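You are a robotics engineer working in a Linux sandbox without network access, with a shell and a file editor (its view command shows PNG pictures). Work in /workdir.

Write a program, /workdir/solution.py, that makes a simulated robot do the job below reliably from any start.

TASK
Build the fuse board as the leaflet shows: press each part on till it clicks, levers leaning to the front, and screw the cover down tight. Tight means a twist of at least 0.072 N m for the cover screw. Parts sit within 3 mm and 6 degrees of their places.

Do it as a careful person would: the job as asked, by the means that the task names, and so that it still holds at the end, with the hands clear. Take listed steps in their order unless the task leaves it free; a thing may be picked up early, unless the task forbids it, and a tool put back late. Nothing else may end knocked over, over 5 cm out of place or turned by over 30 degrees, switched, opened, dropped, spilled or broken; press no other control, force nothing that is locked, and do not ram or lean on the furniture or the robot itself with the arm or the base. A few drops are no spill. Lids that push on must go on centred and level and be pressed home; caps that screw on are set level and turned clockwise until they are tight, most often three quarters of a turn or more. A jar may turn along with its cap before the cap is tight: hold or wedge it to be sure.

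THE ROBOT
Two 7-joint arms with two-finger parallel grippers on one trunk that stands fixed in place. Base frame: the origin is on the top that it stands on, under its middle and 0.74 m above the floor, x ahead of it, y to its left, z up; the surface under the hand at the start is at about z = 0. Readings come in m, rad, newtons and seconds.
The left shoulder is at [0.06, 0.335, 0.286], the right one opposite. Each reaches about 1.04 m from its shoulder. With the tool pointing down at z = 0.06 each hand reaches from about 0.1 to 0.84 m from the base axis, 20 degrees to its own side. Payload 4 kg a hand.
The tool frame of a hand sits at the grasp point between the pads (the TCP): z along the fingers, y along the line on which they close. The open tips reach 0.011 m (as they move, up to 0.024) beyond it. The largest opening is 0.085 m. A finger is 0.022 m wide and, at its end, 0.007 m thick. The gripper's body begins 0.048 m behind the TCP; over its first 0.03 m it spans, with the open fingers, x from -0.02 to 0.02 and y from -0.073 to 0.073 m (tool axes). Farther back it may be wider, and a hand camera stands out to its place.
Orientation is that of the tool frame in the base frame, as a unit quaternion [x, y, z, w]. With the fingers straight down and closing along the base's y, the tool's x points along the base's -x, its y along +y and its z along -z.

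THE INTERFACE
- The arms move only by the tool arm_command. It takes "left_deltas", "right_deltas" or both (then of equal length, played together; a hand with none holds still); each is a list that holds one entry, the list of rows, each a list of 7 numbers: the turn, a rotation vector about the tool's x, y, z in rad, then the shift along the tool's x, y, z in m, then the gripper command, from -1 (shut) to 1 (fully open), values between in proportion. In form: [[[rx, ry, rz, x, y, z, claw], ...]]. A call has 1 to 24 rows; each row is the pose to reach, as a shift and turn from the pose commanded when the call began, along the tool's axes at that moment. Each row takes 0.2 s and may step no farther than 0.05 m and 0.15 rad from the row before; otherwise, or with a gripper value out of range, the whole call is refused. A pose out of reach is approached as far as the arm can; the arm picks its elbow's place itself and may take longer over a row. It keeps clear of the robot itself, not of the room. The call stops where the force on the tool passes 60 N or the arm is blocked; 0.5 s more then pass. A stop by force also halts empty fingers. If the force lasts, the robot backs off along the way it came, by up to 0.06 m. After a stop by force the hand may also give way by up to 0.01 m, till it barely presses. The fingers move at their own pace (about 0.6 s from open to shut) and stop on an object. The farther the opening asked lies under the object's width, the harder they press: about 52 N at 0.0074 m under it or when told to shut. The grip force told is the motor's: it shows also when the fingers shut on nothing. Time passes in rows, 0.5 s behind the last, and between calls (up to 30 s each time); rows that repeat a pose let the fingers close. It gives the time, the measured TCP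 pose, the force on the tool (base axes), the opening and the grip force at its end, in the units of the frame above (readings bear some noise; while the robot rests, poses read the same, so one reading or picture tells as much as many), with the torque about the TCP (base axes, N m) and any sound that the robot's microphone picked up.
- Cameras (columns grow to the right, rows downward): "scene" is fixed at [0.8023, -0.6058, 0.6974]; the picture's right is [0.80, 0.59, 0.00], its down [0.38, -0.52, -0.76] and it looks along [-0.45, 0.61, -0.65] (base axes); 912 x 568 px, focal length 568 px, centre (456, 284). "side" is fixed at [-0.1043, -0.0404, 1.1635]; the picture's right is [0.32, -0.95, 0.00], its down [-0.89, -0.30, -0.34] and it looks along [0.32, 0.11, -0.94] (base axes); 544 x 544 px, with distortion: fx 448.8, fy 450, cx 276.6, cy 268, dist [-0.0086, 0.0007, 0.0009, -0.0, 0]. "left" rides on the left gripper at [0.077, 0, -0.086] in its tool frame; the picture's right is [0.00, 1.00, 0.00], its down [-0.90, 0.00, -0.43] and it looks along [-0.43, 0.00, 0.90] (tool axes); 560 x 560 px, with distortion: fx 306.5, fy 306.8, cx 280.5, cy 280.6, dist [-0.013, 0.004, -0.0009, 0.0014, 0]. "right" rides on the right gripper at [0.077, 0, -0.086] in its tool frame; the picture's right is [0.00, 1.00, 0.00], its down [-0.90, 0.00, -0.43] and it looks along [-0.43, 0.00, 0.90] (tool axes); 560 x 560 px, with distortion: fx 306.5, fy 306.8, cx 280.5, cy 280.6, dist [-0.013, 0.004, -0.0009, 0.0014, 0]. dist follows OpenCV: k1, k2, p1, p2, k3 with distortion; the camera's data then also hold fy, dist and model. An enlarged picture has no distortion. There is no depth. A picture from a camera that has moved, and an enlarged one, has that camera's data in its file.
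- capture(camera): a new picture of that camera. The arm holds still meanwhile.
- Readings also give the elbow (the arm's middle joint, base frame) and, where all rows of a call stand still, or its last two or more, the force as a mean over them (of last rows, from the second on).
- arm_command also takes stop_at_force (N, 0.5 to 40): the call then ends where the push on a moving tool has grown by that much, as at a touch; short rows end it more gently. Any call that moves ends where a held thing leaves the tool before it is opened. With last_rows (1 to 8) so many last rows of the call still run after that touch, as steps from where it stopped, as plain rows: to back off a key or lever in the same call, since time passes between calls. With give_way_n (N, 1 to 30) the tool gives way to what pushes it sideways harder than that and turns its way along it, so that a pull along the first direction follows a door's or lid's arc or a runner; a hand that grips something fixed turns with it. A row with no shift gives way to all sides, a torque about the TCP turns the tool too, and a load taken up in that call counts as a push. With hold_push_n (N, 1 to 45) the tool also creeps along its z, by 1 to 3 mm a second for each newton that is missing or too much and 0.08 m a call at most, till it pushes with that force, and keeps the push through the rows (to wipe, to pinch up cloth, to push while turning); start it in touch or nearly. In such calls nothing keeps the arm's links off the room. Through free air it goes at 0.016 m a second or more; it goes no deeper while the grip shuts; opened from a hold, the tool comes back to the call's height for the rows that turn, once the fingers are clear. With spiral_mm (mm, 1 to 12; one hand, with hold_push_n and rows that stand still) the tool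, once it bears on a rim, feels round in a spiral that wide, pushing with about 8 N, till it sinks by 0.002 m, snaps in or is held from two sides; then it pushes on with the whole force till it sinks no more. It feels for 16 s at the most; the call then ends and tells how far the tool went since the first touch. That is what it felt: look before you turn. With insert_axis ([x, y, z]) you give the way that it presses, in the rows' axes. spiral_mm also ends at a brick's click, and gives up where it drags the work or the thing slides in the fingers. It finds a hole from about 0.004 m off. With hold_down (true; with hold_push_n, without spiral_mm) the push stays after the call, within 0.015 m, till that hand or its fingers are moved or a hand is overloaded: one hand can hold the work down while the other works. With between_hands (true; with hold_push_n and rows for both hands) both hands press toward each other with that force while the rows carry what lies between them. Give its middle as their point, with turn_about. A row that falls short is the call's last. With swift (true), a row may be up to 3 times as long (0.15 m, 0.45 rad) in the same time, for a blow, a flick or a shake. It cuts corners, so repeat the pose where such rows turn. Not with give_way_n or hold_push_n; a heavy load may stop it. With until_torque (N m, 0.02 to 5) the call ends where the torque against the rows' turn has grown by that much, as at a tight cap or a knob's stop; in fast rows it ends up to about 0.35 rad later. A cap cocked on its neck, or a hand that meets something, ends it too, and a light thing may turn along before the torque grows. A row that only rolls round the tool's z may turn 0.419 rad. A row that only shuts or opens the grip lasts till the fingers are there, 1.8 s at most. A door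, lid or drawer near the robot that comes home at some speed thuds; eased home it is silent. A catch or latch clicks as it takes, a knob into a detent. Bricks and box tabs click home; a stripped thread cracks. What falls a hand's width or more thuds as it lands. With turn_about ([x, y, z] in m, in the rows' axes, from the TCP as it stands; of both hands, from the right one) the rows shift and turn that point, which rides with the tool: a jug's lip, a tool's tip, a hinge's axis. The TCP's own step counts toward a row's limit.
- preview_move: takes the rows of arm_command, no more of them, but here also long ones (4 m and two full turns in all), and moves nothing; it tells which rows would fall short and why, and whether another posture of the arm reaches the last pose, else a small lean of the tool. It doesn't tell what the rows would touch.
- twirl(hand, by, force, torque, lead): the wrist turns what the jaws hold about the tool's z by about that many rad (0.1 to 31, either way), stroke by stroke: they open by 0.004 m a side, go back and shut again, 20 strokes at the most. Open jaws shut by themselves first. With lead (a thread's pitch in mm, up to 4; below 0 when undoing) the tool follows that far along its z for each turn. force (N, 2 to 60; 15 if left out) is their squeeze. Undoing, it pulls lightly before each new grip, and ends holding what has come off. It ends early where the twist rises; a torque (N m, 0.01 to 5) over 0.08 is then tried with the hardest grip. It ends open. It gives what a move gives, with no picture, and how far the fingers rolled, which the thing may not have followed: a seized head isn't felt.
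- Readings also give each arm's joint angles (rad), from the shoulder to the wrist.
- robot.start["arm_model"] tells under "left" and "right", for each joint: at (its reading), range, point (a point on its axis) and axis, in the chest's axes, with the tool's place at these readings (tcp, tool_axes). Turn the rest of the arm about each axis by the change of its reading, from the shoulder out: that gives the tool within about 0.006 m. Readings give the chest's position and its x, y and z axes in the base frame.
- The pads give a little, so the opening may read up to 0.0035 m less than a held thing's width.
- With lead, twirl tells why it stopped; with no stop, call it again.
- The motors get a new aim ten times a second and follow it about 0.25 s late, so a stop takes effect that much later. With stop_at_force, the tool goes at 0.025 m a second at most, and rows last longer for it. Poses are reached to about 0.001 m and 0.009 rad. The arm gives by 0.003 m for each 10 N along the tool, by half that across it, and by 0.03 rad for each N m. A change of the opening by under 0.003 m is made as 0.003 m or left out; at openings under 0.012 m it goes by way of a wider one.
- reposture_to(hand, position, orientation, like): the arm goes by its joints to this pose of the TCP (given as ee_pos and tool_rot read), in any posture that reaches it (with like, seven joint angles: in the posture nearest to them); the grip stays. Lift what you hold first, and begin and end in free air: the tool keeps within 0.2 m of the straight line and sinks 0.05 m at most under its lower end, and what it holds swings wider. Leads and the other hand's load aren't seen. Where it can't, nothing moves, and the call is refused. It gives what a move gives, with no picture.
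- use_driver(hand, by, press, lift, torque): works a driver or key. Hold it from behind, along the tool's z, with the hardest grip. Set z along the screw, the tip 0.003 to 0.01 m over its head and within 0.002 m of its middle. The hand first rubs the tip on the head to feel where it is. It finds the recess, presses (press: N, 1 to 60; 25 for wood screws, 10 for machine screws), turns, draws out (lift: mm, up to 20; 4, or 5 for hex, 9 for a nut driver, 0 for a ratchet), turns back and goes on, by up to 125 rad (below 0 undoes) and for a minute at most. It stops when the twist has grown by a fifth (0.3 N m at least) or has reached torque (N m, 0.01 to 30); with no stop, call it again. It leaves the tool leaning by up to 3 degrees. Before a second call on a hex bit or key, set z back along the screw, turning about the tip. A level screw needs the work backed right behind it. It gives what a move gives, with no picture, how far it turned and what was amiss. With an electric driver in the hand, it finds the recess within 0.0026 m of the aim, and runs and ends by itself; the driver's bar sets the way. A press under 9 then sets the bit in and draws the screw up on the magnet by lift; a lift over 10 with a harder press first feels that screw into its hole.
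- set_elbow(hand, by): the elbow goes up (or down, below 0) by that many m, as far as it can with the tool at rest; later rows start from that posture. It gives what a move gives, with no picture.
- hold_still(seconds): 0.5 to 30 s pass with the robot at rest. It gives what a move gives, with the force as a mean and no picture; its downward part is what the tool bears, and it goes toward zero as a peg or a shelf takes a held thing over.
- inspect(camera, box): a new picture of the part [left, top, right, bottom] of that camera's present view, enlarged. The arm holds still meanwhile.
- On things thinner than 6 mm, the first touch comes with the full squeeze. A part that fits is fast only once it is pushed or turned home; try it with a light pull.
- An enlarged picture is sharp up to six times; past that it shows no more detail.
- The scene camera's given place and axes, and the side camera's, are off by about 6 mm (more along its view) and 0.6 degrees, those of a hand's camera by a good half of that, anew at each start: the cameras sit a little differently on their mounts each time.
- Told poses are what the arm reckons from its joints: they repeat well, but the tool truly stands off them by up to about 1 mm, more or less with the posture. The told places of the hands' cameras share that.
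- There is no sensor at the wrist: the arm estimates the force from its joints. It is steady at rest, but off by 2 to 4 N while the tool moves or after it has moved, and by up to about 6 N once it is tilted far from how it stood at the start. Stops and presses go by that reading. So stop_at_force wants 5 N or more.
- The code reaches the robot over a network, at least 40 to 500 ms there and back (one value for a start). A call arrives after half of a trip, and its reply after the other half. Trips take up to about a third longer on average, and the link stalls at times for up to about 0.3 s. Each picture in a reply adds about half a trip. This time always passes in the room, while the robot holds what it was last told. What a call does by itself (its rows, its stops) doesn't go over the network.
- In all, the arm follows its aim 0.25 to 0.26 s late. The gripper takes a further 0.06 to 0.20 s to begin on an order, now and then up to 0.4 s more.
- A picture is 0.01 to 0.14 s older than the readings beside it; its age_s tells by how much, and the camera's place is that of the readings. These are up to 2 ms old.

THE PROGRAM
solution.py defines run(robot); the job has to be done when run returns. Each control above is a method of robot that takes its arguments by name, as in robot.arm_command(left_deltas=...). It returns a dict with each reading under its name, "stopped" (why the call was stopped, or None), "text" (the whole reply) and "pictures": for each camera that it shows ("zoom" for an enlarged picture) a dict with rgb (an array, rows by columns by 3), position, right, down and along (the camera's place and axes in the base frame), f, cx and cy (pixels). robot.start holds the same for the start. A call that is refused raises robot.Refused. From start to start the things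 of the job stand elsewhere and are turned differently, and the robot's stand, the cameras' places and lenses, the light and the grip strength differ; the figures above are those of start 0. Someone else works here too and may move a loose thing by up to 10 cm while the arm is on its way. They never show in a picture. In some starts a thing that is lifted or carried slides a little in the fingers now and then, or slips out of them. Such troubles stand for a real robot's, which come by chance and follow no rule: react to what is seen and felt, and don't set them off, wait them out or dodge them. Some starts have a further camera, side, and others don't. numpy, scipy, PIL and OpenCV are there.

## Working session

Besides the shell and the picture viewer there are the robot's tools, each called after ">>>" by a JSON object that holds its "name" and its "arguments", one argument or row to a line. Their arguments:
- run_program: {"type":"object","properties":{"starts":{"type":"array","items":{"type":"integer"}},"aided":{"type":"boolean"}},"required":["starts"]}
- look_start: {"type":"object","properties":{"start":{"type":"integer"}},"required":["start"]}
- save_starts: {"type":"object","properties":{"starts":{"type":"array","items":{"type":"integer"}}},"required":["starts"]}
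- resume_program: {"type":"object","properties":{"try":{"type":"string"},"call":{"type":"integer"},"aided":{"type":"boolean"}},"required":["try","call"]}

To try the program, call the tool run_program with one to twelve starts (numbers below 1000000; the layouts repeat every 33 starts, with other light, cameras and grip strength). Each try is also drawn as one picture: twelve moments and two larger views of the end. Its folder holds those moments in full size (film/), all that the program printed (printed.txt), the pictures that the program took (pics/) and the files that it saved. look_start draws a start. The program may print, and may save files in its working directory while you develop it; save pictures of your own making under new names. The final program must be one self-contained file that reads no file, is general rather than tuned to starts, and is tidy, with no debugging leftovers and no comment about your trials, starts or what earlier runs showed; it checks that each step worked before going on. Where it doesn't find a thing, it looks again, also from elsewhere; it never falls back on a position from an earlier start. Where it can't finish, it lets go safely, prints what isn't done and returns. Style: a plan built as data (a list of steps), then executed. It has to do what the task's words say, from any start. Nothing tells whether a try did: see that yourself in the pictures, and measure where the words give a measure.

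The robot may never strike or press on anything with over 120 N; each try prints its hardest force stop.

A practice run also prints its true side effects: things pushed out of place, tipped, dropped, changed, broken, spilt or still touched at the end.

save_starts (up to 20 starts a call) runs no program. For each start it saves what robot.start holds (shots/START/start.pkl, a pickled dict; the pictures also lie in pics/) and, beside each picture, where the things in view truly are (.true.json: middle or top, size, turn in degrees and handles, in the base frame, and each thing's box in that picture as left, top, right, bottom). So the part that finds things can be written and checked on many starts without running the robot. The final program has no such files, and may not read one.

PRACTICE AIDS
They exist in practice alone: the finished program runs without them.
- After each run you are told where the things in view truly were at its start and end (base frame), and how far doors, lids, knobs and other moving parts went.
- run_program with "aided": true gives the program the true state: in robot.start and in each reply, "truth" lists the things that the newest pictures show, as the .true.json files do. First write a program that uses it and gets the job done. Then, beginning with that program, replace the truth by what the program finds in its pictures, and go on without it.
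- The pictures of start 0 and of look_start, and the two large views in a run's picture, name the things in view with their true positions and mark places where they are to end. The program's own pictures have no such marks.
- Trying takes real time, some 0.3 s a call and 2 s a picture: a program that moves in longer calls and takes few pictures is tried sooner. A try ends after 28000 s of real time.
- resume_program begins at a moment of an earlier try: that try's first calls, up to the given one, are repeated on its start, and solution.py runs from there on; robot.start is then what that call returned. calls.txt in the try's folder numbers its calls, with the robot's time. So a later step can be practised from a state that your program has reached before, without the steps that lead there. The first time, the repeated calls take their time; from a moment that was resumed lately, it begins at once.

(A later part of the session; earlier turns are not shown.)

View /workdir/tmp/a.png

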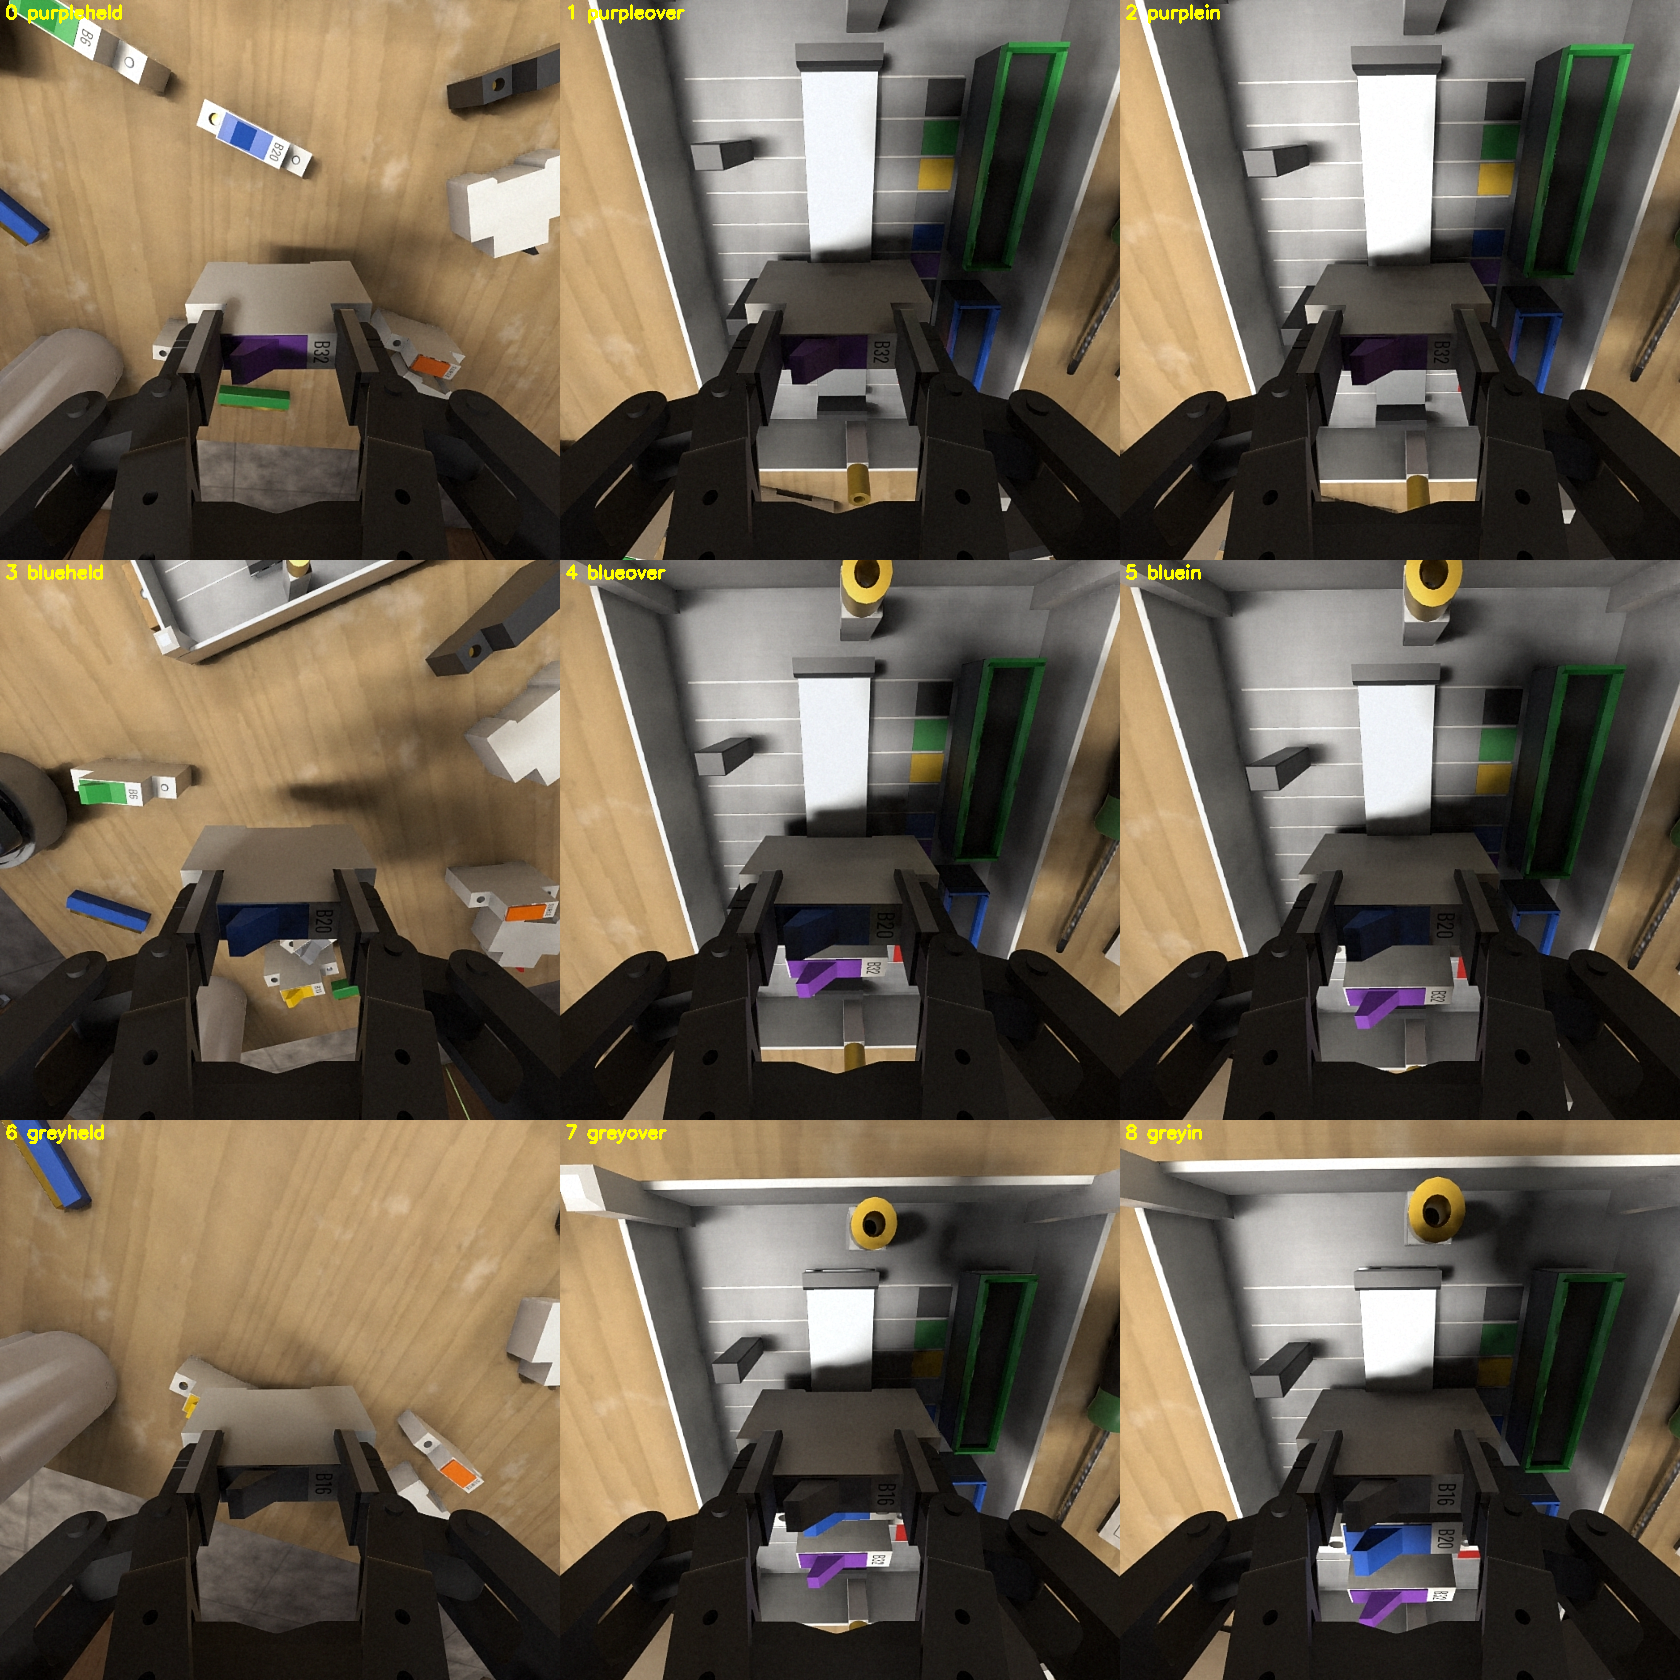

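```bash
cd /workdir; ls; ls runs src tools tmp | head -120
```

```text
pics
runs
shots
solution.py
src
start0
tmp
tools
runs:
003_start0
004_start0
005_start0
006_start0

src:
a_geometry.py

tmp:
Pbox.pkl
a.png
b.png
cal.pkl
e1.py
mbox.py
mcov.py
mmod.py

tools:
explib.py
last.sh
meas.py
mont.py
sfm.py
showlog.py
```

```bash
cd /workdir; cat src/a_geometry.py; cat tools/explib.py; cat tmp/e1.py
```

```text
import itertools
import math
from dataclasses import dataclass

import cv2
import numpy as np
from scipy.spatial import ConvexHull
from scipy.spatial.transform import Rotation

MM = 0.001
DEG = math.pi / 180
X, Y, Z = np.eye(3)


# ---------------------------------------------------------------- poses (4 x 4 matrices)

def unit(v):
    v = np.asarray(v, float)
    return v / (np.linalg.norm(v, axis=-1, keepdims=True) + 1e-12)


def pose(position=(0, 0, 0), rotation=None):
    T = np.eye(4)
    T[:3, 3] = position
    if rotation is not None:
        T[:3, :3] = rotation
    return T


def shift(x=0.0, y=0.0, z=0.0):
    return pose((x, y, z))


def turn(rotvec):
    return pose(rotation=cv2.Rodrigues(np.asarray(rotvec, float))[0])


def inv(T):
    return pose(-T[:3, :3].T @ T[:3, 3], T[:3, :3].T)


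def apply(T, points):
    return np.asarray(points) @ T[:3, :3].T + T[:3, 3]


def rotvec(T):
    return Rotation.from_matrix(T[:3, :3]).as_rotvec()


def nudge(T, step):
    """T shifted by step[:3] and turned by step[3:], along its own axes."""
    return T @ pose(step[:3]) @ turn(step[3:])


def gap(A, B):
    """The distance and the angle between two poses."""
    D = inv(A) @ B
    return np.linalg.norm(D[:3, 3]), np.linalg.norm(rotvec(D))


def between(A, B, share):
    return pose(A[:3, 3] + share * (B[:3, 3] - A[:3, 3]), (A @ turn(share * rotvec(inv(A) @ B)))[:3, :3])


def yaw_of(T):
    return math.atan2(T[1, 0], T[0, 0])


def grid(*axes):
    return np.stack(np.meshgrid(*axes, indexing="ij"), -1).reshape(-1, len(axes))


# ---------------------------------------------------------------- shapes made of convex solids

def block(colour, xs, ys, zs):
    return colour, grid(xs, ys, zs) * MM


def hull(colour, *solids):
    return colour, np.vstack([points for _, points in solids])


def prism(colour, xs, profile):
    return colour, np.array([(x, y, z) for x in xs for y, z in profile]) * MM


def rod(colour, x, y, radius, zs, sides=16):
    angles = np.arange(sides) * 2 * math.pi / sides
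    return colour, np.array([(x + radius * math.cos(a), y + radius * math.sin(a), z) for z in zs for a in angles]) * MM


def both(half, middle=0.0):
    return middle - half, middle + half


class Shape:
    """A rigid thing as coloured convex solids: it can be hit with rays and sampled along its edges."""

    def __init__(self, solids):
        self.solids = solids
        self.vertices = np.vstack([points for _, points in solids])
        planes, owners, edges, base = [], [], [], 0
        for index, (_, points) in enumerate(solids):
            shell = ConvexHull(points)
            _, first, face = np.unique(np.round(shell.equations, 5) + 0.0, axis=0, return_index=True, return_inverse=True)
            planes.append(shell.equations[first])
            owners += [index] * len(first)
            for a, (corners, neighbours) in enumerate(zip(shell.simplices, shell.neighbors)):
                edges += [np.delete(corners, k) + base for k, b in enumerate(neighbours) if face[a] < face[b]]
            base += len(points)
        self.planes, self.edges = np.vstack(planes), np.array(edges)
        self.owner = np.array(owners)
        self.starts = np.searchsorted(self.owner, np.arange(len(solids)))
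        self.colours = np.array([solids[i][0] for i in owners] + ["none"])
        self.low, self.high = self.vertices.min(0), self.vertices.max(0)
        self.middle = (self.low + self.high) / 2
        self.radius = np.linalg.norm(self.vertices - self.middle, axis=1).max()

    def cast(self, eye, targets):
        """First hits of the rays from eye through targets: depth (1 at the target) and face (-1 for a miss)."""
        rate = ((targets - eye) @ self.planes[:, :3].T).astype(np.float32)
        rate[np.abs(rate) < 1e-9] = 1e-9
        t = -(self.planes[:, :3] @ eye + self.planes[:, 3]).astype(np.float32) / rate
        entries = np.where(rate < 0, t, -np.inf)
        enter = np.maximum.reduceat(entries, self.starts, axis=1)
        leave = np.minimum.reduceat(np.where(rate > 0, t, np.inf), self.starts, axis=1)
        enter[(enter > leave) | (enter < 0)] = np.inf
        solid, depth = enter.argmin(1), enter.min(1)
        face = np.where(self.owner == solid[:, None], entries, -np.inf).argmax(1)
        return depth, np.where(np.isfinite(depth), face, -1)

    def edge_samples(self, spacing):
        """Points along all edges: the edge's index and the share of its length."""
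        ends = self.vertices[self.edges]
        length = np.linalg.norm(ends[:, 1] - ends[:, 0], axis=1)
        count = np.where(length < 0.8 * MM, 0, np.ceil(length / spacing)).astype(int)
        edge = np.repeat(np.arange(len(count)), count)
        return edge, (np.arange(len(edge)) - np.repeat(np.cumsum(count) - count, count) + 0.5) / count[edge]

    def outline(self, eye, spacing, others=()):
        """The edge points that show from eye, their directions, and the faces seen to either side of them."""
        edge, share = self.edge_samples(spacing)
        a, b = self.vertices[self.edges[edge]].transpose(1, 0, 2)
        points, along = a + share[:, None] * (b - a), unit(b - a)
        reach = np.linalg.norm(points - eye, axis=1)
        aside = unit(np.cross(points - eye, along)) * 0.1 * MM
        (near, one), (far, two) = self.cast(eye, points + aside), self.cast(eye, points - aside)
        first = np.minimum(near, far)
        seen = np.isfinite(first) & ((1 - first) * reach < 1.0 * MM) & ((first - 1) * reach < 1.0 * MM)
        bend = np.einsum("ij,ij->i", self.planes[one, :3], self.planes[two, :3])
        step = np.abs(np.minimum(near, 9) - np.minimum(far, 9)) * reach > 3 * MM
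        seen &= step | (bend < 0.8) | (self.colours[one] != self.colours[two])
        for shape, T in others:
            if seen.any():
                seen[seen] = shape.cast(apply(T, eye), apply(T, points[seen]))[0] > 1 - 1.5 * MM / reach[seen]
        return points[seen], along[seen], one[seen], two[seen], edge[seen], share[seen]
import numpy as np, math, pickle, json
from scipy.spatial.transform import Rotation as Rot
np.set_printoptions(precision=4, suppress=True, linewidth=160)
def unit(v):
    v=np.asarray(v,float); return v/np.linalg.norm(v)
def Rz(a): return Rot.from_rotvec([0,0,a]).as_matrix()
def rv(v): return Rot.from_rotvec(v).as_matrix()
DOWN=np.diag([-1.,1,-1])
class Arm:
    def __init__(s,robot,side):
        s.r=robot;s.side=side;s.take(robot.start);s.sync();s.g=s.op/0.085*2-1; s.g=min(1,s.g)
    def take(s,o):
        s.o=o;s.mp=np.array(o[s.side+'_ee_pos']);s.mR=Rot.from_quat(o[s.side+'_tool_rot']).as_matrix()
        s.F=np.array(o[s.side+'_ft_force']);s.T=np.array(o[s.side+'_wrist_torque']);s.op=o[s.side+'_opening'];s.q=np.array(o[s.side+'_joint angles'])
    def sync(s): s.p=s.mp.copy();s.R=s.mR.copy()
    def rows(s,poses,**kw):
        rows=[list(Rot.from_matrix(s.R.T@R).as_rotvec())+list(s.R.T@(p-s.p))+[g] for p,R,g in poses]
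        o=s.r.arm_command(**{s.side+'_deltas':[[[float(x) for x in r] for r in rows]]},**kw)
        s.take(o)
        s.p,s.R,s.g=poses[-1]
        if o['stopped'] or kw.get('hold_push_n'): s.sync()
        return o
    def go(s,p=None,R=None,w=None,step=0.04,astep=0.13,**kw):
        p=s.p if p is None else np.array(p,float);R=s.R if R is None else R
        g=s.g if w is None else w/0.085*2-1
        p0,R0=s.p,s.R;d=Rot.from_matrix(R0.T@R).as_rotvec()
        n=max(1,math.ceil(np.linalg.norm(p-p0)/step),math.ceil(np.linalg.norm(d)/astep))
        P=[(p0+(p-p0)*k/n,R0@rv(d*k/n),g) for k in range(1,n+1)]
        for i in range(0,n,24):
            o=s.rows(P[i:i+24],**kw)
            if o['stopped']: print('STOP',o['stopped']);break
        return o
    def rep(s,tag=''):
        print(tag,s.side,'p',s.mp,'err',(s.mp-s.p)*1000,'rerr',Rot.from_matrix(s.mR@s.R.T).as_rotvec(),'F',s.F,'T',s.T,'op',s.op,'q',s.q,'t',s.o['time_s'])
def thing(o,name):
    return [t for t in o['truth'] if t['name']==name]
def proj(pic,P):
    d=np.asarray(P,float)-pic['position']
    x=d@pic['right']/(d@pic['along']);y=d@pic['down']/(d@pic['along'])
    return np.array([pic['cx']+pic['f']*x,pic['cy']+pic.get('fy',pic['f'])*y])
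def zoom(robot,pic,cam,P,half):
    u,v=proj(pic,P);b=[u-half,v-half,u+half,v+half]
    H,W=pic['rgb'].shape[:2]
    b=[max(0,b[0]),max(0,b[1]),min(W,b[2]),min(H,b[3])]
    return robot.inspect(camera=cam,box=[int(round(x)) for x in b])['pictures']['zoom']
CAMP=np.array([0.077,0,-0.086])
def viewpose(target,dist,tilt,az,yaw):
    """tool z leans by tilt toward azimuth az; camera is dist from target, which lies 12 deg off tool z"""
    R=rv(np.array([math.sin(az),-math.cos(az),0])*tilt)@Rz(yaw)@DOWN
    d=R@np.array([-math.sin(0.17),0,math.cos(0.17)])
    return np.asarray(target)-d*dist-R@CAMP,R
def rep_to(A,p,R,like=None):
    kw={} if like is None else {'like':[float(x) for x in like]}
    o=A.r.reposture_to(hand=A.side,position=[float(x) for x in p],orientation=[float(x) for x in Rot.from_matrix(R).as_quat()],**kw)
    A.take(o);A.p=np.array(p,float);A.R=R.copy()
    if o['stopped']: print('STOP',o['stopped']);A.sync()
    return o
LOG=[]
def snap(A,tag,box=None):
    if box is None: o=A.r.capture(camera=A.side);pic=o['pictures'][A.side]
    else: o=A.r.inspect(camera=A.side,box=[int(round(b)) for b in box]);pic=o['pictures']['zoom']
    LOG.append(dict(tag=tag,side=A.side,pic=pic,p=A.mp.copy(),R=A.mR.copy(),q=A.q.copy(),op=A.op,box=box,truth=o.get('truth')))
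    return pic
def savelog(): pickle.dump(LOG,open('log.pkl','wb'))
def zbox(pic,P,half):
    u,v=proj(pic,P);u=min(max(u,half),560-half);v=min(max(v,half),560-half)
    return [u-half,v-half,u+half,v+half]
def brief(o):
    keep=[l for l in o['text'].split('\n') if not any(l.startswith(k) for k in ('left_','right_','chest','time_s','left joints','right joints'))]
    print('   >>',o['stopped'],keep,[k for k in o if k not in ('stopped','text','truth','pictures') and not k.startswith(('left','right','chest','time'))])
def tr(robot,*names,cam='side'):
    o=robot.capture(camera=cam)
    print('   truth',[(t['name'],t['centre'],t['yaw'],t['tilt']) for t in o['truth'] if t['name'] in names])
def run(robot):
    L=Arm(robot,'left');A=Arm(robot,'right');rad=math.radians
    RB=Rz(rad(-90.4));B=np.array([0.31505,0.18545,0])
    box=lambda x,y,z:B+RB@np.array([x,y,z])*0.001
    L.go([0.38,0.5,0.35])
    for name,c,yaw,sx,dx,dy in (('purple',(0.279,-0.138),-84.2,0,0,0),('blue',(0.255,-0.07),-110,-18,1.0,1.5),('grey',(0.24,-0.212),-66,-36,-2,-2)):
        R=Rz(rad(yaw))@DOWN;p=np.array([*c,0.078])+Rz(rad(yaw))@[-0.004,0,0]
        A.go(p+[0,0,0.12],R,0.062);A.go(p);A.rep('at')
        brief(A.go(w=0));A.rep('grip')
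        A.go(p+[0,0,0.13]);A.rep('lift');snap(A,name+'held')
        A.go(box(sx-4+dx,-10+dy,78+7+110),RB@DOWN)
        A.go(box(sx-4+dx,-10+dy,78+7+12));A.rep('over');snap(A,name+'over')
        for k in range(7):
            o=A.go(A.p-[0,0,0.003]);A.rep('down');brief(o)
            if o['stopped']:break
        snap(A,name+'in');tr(robot,name+' breaker',cam='right')
        A.go(A.p+[0,0,0.008]);A.rep('pull')
        A.go(A.p-[0,0,0.004]);A.rep('back')
        A.go(w=0.06);A.go(A.p+[0,0,0.12]);tr(robot,name+' breaker',cam='right')
    savelog()
```

```bash
cd /workdir; cat tools/meas.py; cat tmp/mbox.py tmp/mmod.py tmp/mcov.py; cat tools/mont.py tools/showlog.py
```

```text
import sys;sys.path[:0]=['/workdir/tools','/workdir/src']
from a_geometry import *
import pickle
from mont import mont
np.set_printoptions(precision=3,suppress=True,linewidth=170)
OFF=0.0
class Cam:
    def __init__(s,l):
        pic=l['pic'];s.l=l;s.pic=pic;U,_,V=np.linalg.svd(np.c_[pic['right'],pic['down'],pic['along']]);s.T0=pose(pic['position'],U@V)
        s.img=np.log(cv2.GaussianBlur(pic['rgb'].astype('f4'),(0,0),0.8)+12);s.side=l['side']
    def T(s,x): return nudge(s.T0,x)
    def proj(s,P,x):
        c=apply(inv(s.T(x)),P);a,b=c[:,0]/c[:,2],c[:,1]/c[:,2];p=s.pic
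        if 'dist' in p:
            k1,k2,p1,p2,_=p['dist'];r=a*a+b*b;k=1+k1*r+k2*r*r
            a,b=a*k+2*p1*a*b+p2*(r+2*a*a),b*k+p1*(r+2*b*b)+2*p2*a*b
        return np.c_[p['cx']-OFF+p['f']*a,p['cy']-OFF+p.get('fy',p['f'])*b]
    def ray(s,uv,x):
        p=s.pic;T=s.T(x);return T[:3,3],unit(T[:3,:3]@[(uv[0]+OFF-p['cx'])/p['f'],(uv[1]+OFF-p['cy'])/p.get('fy',p['f']),1])
def draw(c,x,shapes,scale=1):
    im=cv2.resize(c.pic['rgb'][:,:,::-1].copy(),None,fx=scale,fy=scale,interpolation=cv2.INTER_CUBIC)
    for S,T in shapes:
        P=S.outline(apply(inv(T),c.T(x)[:3,3]),0.001)[0]
        for u,v in (c.proj(apply(T,P),x)+0.5)*scale-0.5:
            if abs(u)<3000 and abs(v)<3000: cv2.circle(im,(int(u*16),int(v*16)),10,(255,0,255),-1,cv2.LINE_AA,4)
    return im
def search(c,uv,n,R):
    k=np.arange(-R-1,R+1.01,0.5);t=np.c_[-n[:,1],n[:,0]]
    prof=0
    for d in (-1.5,0,1.5):
        q=(uv[:,None]+k[None,:,None]*n[:,None]+d*t[:,None]).astype('f4')
        prof=prof+cv2.remap(c.img,q[...,0],q[...,1],cv2.INTER_LINEAR,borderMode=cv2.BORDER_REPLICATE)/3
    g=np.linalg.norm(prof[:,2:]-prof[:,:-2],axis=2);k=k[1:-1]
    pk=(g[:,1:-1]>g[:,2:])&(g[:,1:-1]>=g[:,:-2])&(g[:,1:-1]>0.025)
    sc=np.where(pk,np.minimum(g[:,1:-1],0.15)*np.exp(-0.5*(k[1:-1]/(R/2))**2),0);j=sc.argmax(1)+1;i=np.arange(len(j))
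    a,b,d=g[i,j-1],g[i,j],g[i,j+1]
    return k[j]+0.25*(a-d)/(a-2*b+d-1e-9),sc.max(1)>0
def fitall(P,build,cams,free,radii,prior={},verbose=True):
    """P dict of params; build(P)->{name:(solids,T,[cam idx])}, cal in P as l0..l5,r0..r5 (mm, mrad)"""
    cal=lambda P,c:np.array([P[c.side[0]+str(i)] for i in range(6)])*0.001+np.array([P.get(f"v{c.l['tag'].rstrip('z')}_{i}",0) for i in range(6)])*0.001
    P0=dict(P)
    for Rmm in radii:
        B=build(P);obs=[]
        for name,(sol,T,idx) in B.items():
            S=Shape(sol)
            for i in idx:
                c=cams[i];x=cal(P,c);eye=c.T(x)[:3,3]
                p,al,_,_,e,sh=S.outline(apply(inv(T),eye),0.002)
                W=apply(T,p);uv=c.proj(W,x);t=unit(c.proj(apply(T,p+al*1e-4),x)-uv);n=np.c_[-t[:,1],t[:,0]]
                ok=(uv>4).all(1)&(uv<555).all(1)
                if c.l['box'] is None: ok&=uv[:,1]<320
                if not ok.any(): continue
                mmpx=np.linalg.norm(W[ok]-eye,axis=1).mean()/c.pic['f']*1000
                d,f=search(c,uv[ok],n[ok],max(2,round(Rmm/mmpx)))
                obs.append((name,c,S.edges[e[ok][f]],sh[ok][f],(uv[ok]+d[:,None]*n[ok])[f],n[ok][f],mmpx))
        def res(P):
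            B=build(P);V={k:apply(T,np.vstack([p for _,p in sol])) for k,(sol,T,_) in B.items()}
            return np.concatenate([((c.proj(V[nm][e[:,0]]*(1-s[:,None])+V[nm][e[:,1]]*s[:,None],cal(P,c))-uv)*n).sum(1)*m for nm,c,e,s,uv,n,m in obs])
        r=res(P);J=np.stack([(res({**P,k:P[k]+0.01})-r)/0.01 for k in free],1)
        dx=np.zeros(len(free));pw=np.array([1/prior.get(k,5.0) for k in free])
        for it in range(6):
            w=1/(1+((r+J@dx)/(Rmm/4))**2)/0.5**2
            H=J.T@(J*w[:,None])+np.diag(pw**2)
            dx=-np.linalg.solve(H,J.T@(w*r)+pw**2*np.array([P[k]-P0[k] for k in free]))
        for k,d in zip(free,dx): P[k]+=d
        if verbose: print(Rmm,len(r),'med',np.median(abs(r+J@dx)).round(3))
    sd=np.sqrt(np.diag(np.linalg.inv(H)))
    print(' '.join(f'{k}={P[k]:.2f}'+(f'(±{s:.1f})' if s>0.3 else '') for k,s in zip(free,sd) if k[0]!='v' or '_' not in k))
    return P,cal
def tri(rays):
    A=sum(np.eye(3)-np.outer(d,d) for p,d in rays);b=sum((np.eye(3)-np.outer(d,d))@p for p,d in rays)
    P=np.linalg.solve(A,b);return P*1000,np.array([np.linalg.norm(np.cross(P-p,d)) for p,d in rays])*1000
L=pickle.load(open('/workdir/runs/005_start0/log.pkl','rb'));cams=[Cam(l) for l in L]
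import sys;sys.path[:0]=['/workdir/tools']
from meas import *
import meas
meas.OFF=float(sys.argv[1])
P=dict(zip([f'l{i}' for i in range(6)],[1.7858,-0.4078,2.4713,-1.1273,3.3177,3.6485]))
P.update(lw=0.45,cc=3,bx=314.8,by=186,bz=0,byaw=0,W=141,D=96,wt=3,wh=46.5,fl=3,ry=-10,rw=17.5,rz=13.5,rl=99.7,sl=107,sh=29,sc=1.5,sz=26,
 tx=57.5,ty=66,tl=47.5,tw=11.5,th=27,tt=33,til=44.5,tiw=8.5,tf=28,px=123.5,pr=7,ph=71,pb=54,pw=7,hr=3,
 ux1=-66.5,ux2=13,uy=-62,uw=4.5,ud=5.7,uh=50,cw=13,ch=67,ct=71,pitch=18,p0=33,p1=51,pw2=8.3,l0y=-85,l1y=51)
for t in ('box0','box2','box3','box4'):
    for i in range(6): P[f'v{t}_{i}']=0.
idx=[i for i,l in enumerate(L) if l['tag'].startswith('box')]
def build(P):
    g=type('G',(),P)
    s=[block('grey',both(g.W),both(g.D),(0,g.fl)),block('steel',both(g.rl+5),both(g.rw,g.ry),(g.rz-1,g.rz))]
    for k in (-1,1):
        s+=[block('grey',both(g.W),(k*g.D,k*(g.D-g.wt)),(0,g.wh)),block('grey',(k*g.W,k*(g.W-g.wt)),both(g.D),(0,g.wh)),
            hull('dark',block('',(k*g.rl,k*g.sl),both(g.rw,g.ry),(g.rz,g.sz)),block('',(k*(g.rl+g.sc),k*g.sl),both(g.rw,g.ry),(g.rz,g.sh))),
            block('dark',both(g.tl,k*g.tx),both(g.tw,g.ty),(0,g.tf)),
            block('grey',both(g.pw,k*g.px),both(g.pw),(0,g.pb)),rod('brass',k*g.px,0,g.pr,(g.pb,g.ph)),rod('black',k*g.px,0,g.hr,(g.pb,g.ph+.05))]
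        for j in (-1,1):
            s+=[block('col',both(g.tl,k*g.tx),(g.ty+j*g.tw,g.ty+j*g.tiw),(g.th,g.tt)),block('col',(k*g.tx+j*g.tl,k*g.tx+j*g.til),both(g.tw,g.ty),(g.th,g.tt)),
                hull('grey',block('',(k*g.W,k*(g.W-g.cw)),(j*g.D,j*(g.D-g.cw)),(0,g.ch)),block('',(k*(g.W-g.cc),k*(g.W-g.cw+g.cc)),(j*(g.D-g.cc),j*(g.D-g.cw+g.cc)),(0,g.ct)))]
    s+=[block('dark',both(g.uw,x),both(g.ud,g.uy),(0,g.uh)) for x in (g.ux1,g.ux2)]
    for a,b in [(0,0),(1,1),(2,2),(4,4),(5,5),(6,7),(8,8),(9,10)]:
        s.append(block('c',((a-5)*g.pitch-g.pw2,(b-5)*g.pitch+g.pw2),(g.p0,g.p1),(0,g.fl+.1)))
    s+=[block('w',both(g.lw,(a-5.5)*g.pitch),(-85,g.p0),(0,g.fl+.05)) for a in range(12)]
    return {'box':(s,shift(g.bx*MM,g.by*MM,g.bz*MM)@turn(Z*(g.byaw-90)*DEG),idx)}
free=[k for k in P if k not in('fl','l0y','l1y','pitch','th')]
prior={k:(1.5 if k[-1] in '012' else 3.0) for k in P if k[0]=='v'}
P,cal=fitall(P,build,cams,free,[2,2,1.5,1.5,1,1,0.8,0.8],prior)
print({k:round(float(v),1) for k,v in P.items() if k[0]=='v'})
pickle.dump(P,open('/workdir/tmp/Pbox.pkl','wb'))
sol,T,_=build(P)['box'];S=Shape(sol)
mont([draw(cams[i],cal(P,cams[i]),[(S,T)]) for i in (2,4,9,16,18,13)],'/workdir/tmp/a.png',3,1.1)
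import sys;sys.path[:0]=['/workdir/tools']
from meas import *
import meas
meas.OFF=0.5
P=dict(zip([f'r{i}' for i in range(6)],[0.9,2.9,6.3,-7.3,0.5,4.9]))
P.update(w1=8.8,w2=17.8,hl=41,sh=50,nl=22.5,nh=72,rz=5.8,rw=18,rc=2.5,cz=4,cx=1.5,cy=1.,lw=2.2,la=-10,lb=5,lc=-16,ld=-11.5,lh=82,pa=-21.5,pb=11,pw=0.8,hy=-32,hr=3.8,sy=32,sr=3,oa=-20,ob=12,oh=75,ow=1.3,
 bl=44,bw=8,bh=16,bc=1,bcz=1.2,al=41,aw=5,ah=24)
O={'pur':(279,-138,-84),'sur':(431,-243,-104),'bla':(442,-8,-65),'rcd':(479,-109,112),'iso':(451,-336,67),'gre':(267,-368.7,-2)}
for k,v in O.items(): P[k+'x'],P[k+'y'],P[k+'a']=v
for t in set(l['tag'] for l in L if l['side']=='right' and l['tag'][-1]!='z'):
    for i in range(6): P[f'v{t}_{i}']=0.
def module(g,w,kind):
    s=[block('w',both(w),both(g.hl),(g.rz,g.sh)),block('w',both(w),both(g.nl),(g.rz,g.nh))]
    for k in (-1,1): s.append(hull('w',block('',both(w),(k*g.rw,k*g.hl),(g.cz,g.rz+1)),block('',both(w-g.cx),(k*(g.rw+g.rc),k*(g.hl-g.cy)),(0,0.01))))
    for x in ([0] if w<10 else [-9,9]): s+=[rod('k',x,g.hy,g.hr,(40,g.sh+.05)),rod('s',x,g.sy,g.sr,(40,g.sh+.3))]
    if kind=='lever': s+=[prism('c',both(w-g.lw),[(g.la,g.nh),(g.lb,g.nh),(g.lc,g.lh),(g.ld,g.lh)]),block('c',both(w-g.pw),(g.pa,g.pb),(70,g.nh+.3))]
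    if kind=='surge': s+=[block('c',both(w-g.ow),(g.oa,g.ob),(70,g.oh))]
    return s
def ids(t): return [i for i,l in enumerate(L) if l['tag'].startswith(t) and l['tag'][-1]=='z']
def build(P):
    g=type('G',(),P);B={}
    at=lambda k,z:shift(P[k+'x']*MM,P[k+'y']*MM,z*MM)@turn(Z*P[k+'a']*DEG)
    for k,kind in (('pur','lever'),('sur','surge'),('bla','')): B[k]=(module(g,g.w1,kind),at(k,0),ids(k))
    for k in ('rcd','iso'): B[k]=(module(g,g.w2,'lever'),at(k,g.w2)@turn(-Y*90*DEG)@shift(z=-41*MM),ids(k))
    B['gre']=([hull('c',block('',both(g.bl),both(g.bw),(g.bcz,g.bh)),block('',both(g.bl-g.bc),both(g.bw-g.bc),(0,0.01))),block('b',both(g.al),both(g.aw),(5,g.ah))],at('gre',g.bw)@turn(X*90*DEG)@shift(z=-12.5*MM),ids('gre'))
    return B
if len(sys.argv)>1:
    prior={k:(0.5 if k[-1] in '012' else 1.5) for k in P if k[0]=='v'}
    for k in O: prior.update({k+'x':1,k+'y':1,k+'a':3})
    P,cal=fitall(P,build,cams,[k for k in P if k[0]=='r' and k[1].isdigit() or k[:3] in O or k[0]=='v'],[6,4,4,3,2,2],prior)
    P,cal=fitall(P,build,cams,list(P),[2,2,1.5,1,1,0.7,0.7],prior)
else: cal=lambda P,c:np.array([P[c.side[0]+str(i)] for i in range(6)])*0.001
B=build(P)
mont([draw(cams[i],cal(P,cams[i]),[(Shape(B[L[i]['tag'][:3]][0]),B[L[i]['tag'][:3]][1])]) for i in (36,40,42,44,46,48,50,54,56,60,62,64)],'/workdir/tmp/a.png',4,0.85)
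import sys;sys.path[:0]=['/workdir/tools']
from meas import *
import meas
meas.OFF=0.5
P=dict(zip([f'l{i}' for i in range(6)],[3.05,0.49,2.45,0.45,-1.76,3.4]))
P.update(W=144.5,D=99.5,h=38,rh=50,wy=-10,wl=101,ww=24.5,rl=104,rw=27.5,hx=123,hr=3.2,t0=42,t1=72,tw=18,la=-42,lb=-72,ll=99,
 sx=108/2,sa=-14.5,sb=-6.5,sh=19,tz0=8,tz1=9.5,te=14.5,thw=3.5,py=10,pr=2.5,
 kl=40,kw=17,kh=12,ks=22,hd=4.5,h0=22,h1=25,hs=2.3)
O={'cov':(383,505.5,88),'bus':(156.5,599.8,-113),'scr':(225.7,420,-90)}
for k,v in O.items(): P[k+'x'],P[k+'y'],P[k+'a']=v
for t in set(l['tag'] for l in L if l['side']=='left' and l['tag'][-1]!='z'):
    for i in range(6): P[f'v{t}_{i}']=0.
def ids(t): return [i for i,l in enumerate(L) if l['tag'].startswith(t)]
def build(P):
    g=type('G',(),P);B={}
    at=lambda k,z:shift(P[k+'x']*MM,P[k+'y']*MM,z*MM)@turn(Z*P[k+'a']*DEG)
    s=[block('w',both(g.W),(-g.D,g.wy-g.ww-1),(g.h-3,g.h)),block('w',both(g.W),(g.D,g.wy+g.ww+1),(g.h-3,g.h))]
    for k in (-1,1):
        s+=[block('w',(k*g.W,k*(g.wl+1)),both(g.D),(g.h-3,g.h)),block('w',(k*g.W,k*(g.W-3)),both(g.D),(0,g.h)),block('w',both(g.W),(k*g.D,k*(g.D-3)),(0,g.h)),block('g',both(g.rl),(g.wy+k*g.ww,g.wy+k*g.rw),(g.h,g.rh)),block('g',(k*g.rl,k*g.wl),both(g.rw,g.wy),(g.h,g.rh)),rod('k',k*g.hx,0,g.hr,(g.h-1,g.h+.05))]
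    s+=[('y',np.array([(x,y,z) for x,y in ((-g.tw,g.t0),(g.tw,g.t0),(0,g.t1)) for z in (g.h-1,g.h+.1)])*MM),block('l',both(g.ll),(g.la,g.lb),(g.h-1,g.h+.1))]
    B['cov']=(s,at('cov',0),ids('cov'))
    s=[block('c',both(g.sx),(g.sa,g.sb),(0,g.sh))]
    for i in range(6): s+=[block('o',both(g.thw,(i-2.5)*18),(g.sb-1,g.te),(g.tz0,g.tz1)),rod('o',(i-2.5)*18,g.py,g.pr,(0,g.tz0+.5))]
    B['bus']=(s,at('bus',0),ids('bus'))
    s=[block('c',both(g.kl),both(g.kw),(0,g.kh))]
    for k in (-1,1): s+=[rod('s',k*g.ks,0,g.hd,(g.h0,g.h1)),rod('s',k*g.ks,0,g.hs,(5,g.h0+1))]
    B['scr']=(s,at('scr',0),ids('scr'))
    return B
if len(sys.argv)>1:
    prior={k:(0.5 if k[-1] in '012' else 1.5) for k in P if k[0]=='v'}
    prior.update({f'l{i}':1 for i in range(6)})
    for k in O: prior.update({k+'x':1,k+'y':1,k+'a':1})
    P,cal=fitall(P,build,cams,[k for k in P if k[:3] in O or k[0]=='v' or k in('h','kh','sh','tz1')],[4,3,3],prior);P,cal=fitall(P,build,cams,list(P),[2,2,2,1.5,1,1,0.7,0.7],prior)
else: cal=lambda P,c:np.array([P[c.side[0]+str(i)] for i in range(6)])*0.001
B=build(P)
mont([draw(cams[i],cal(P,cams[i]),[(Shape(B[L[i]['tag'][:3]][0]),B[L[i]['tag'][:3]][1])]) for i in (21,24,25,26,28,30,32,34)],'/workdir/tmp/b.png',4,0.85)
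import sys,cv2,numpy as np
def mont(files,out,cols,scale=1.0,labels=None):
    ims=[cv2.imread(f) if isinstance(f,str) else f for f in files]
    ims=[cv2.resize(i,None,fx=scale,fy=scale,interpolation=cv2.INTER_AREA if scale<1 else cv2.INTER_CUBIC) for i in ims]
    h=max(i.shape[0] for i in ims);w=max(i.shape[1] for i in ims)
    rows=(len(ims)+cols-1)//cols
    M=np.zeros((rows*h,cols*w,3),np.uint8)
    for k,i in enumerate(ims):
        r,c=divmod(k,cols);M[r*h:r*h+i.shape[0],c*w:c*w+i.shape[1]]=i
        if labels: cv2.putText(M,str(labels[k]),(c*w+5,r*h+18),0,0.6,(0,255,255),2)
    cv2.imwrite(out,M)
if __name__=='__main__':
    mont(sys.argv[4:],sys.argv[1],int(sys.argv[2]),float(sys.argv[3]),[f.split('/')[-1][:-4] if 'shots' not in f else f.split('/')[1] for f in sys.argv[4:]])
import sys,pickle;sys.path.insert(0,'/workdir/tools')
from mont import *
L=pickle.load(open(sys.argv[1],'rb'))
sel=[i for i,l in enumerate(L) if any(l['tag']==t or (t.endswith('*') and l['tag'].startswith(t[:-1])) or t==str(i) for t in sys.argv[4:])]
mont([L[i]['pic']['rgb'][:,:,::-1].copy() for i in sel],'/workdir/tmp/a.png',int(sys.argv[2]),float(sys.argv[3]),[f"{i} {L[i]['tag']}" for i in sel])
```

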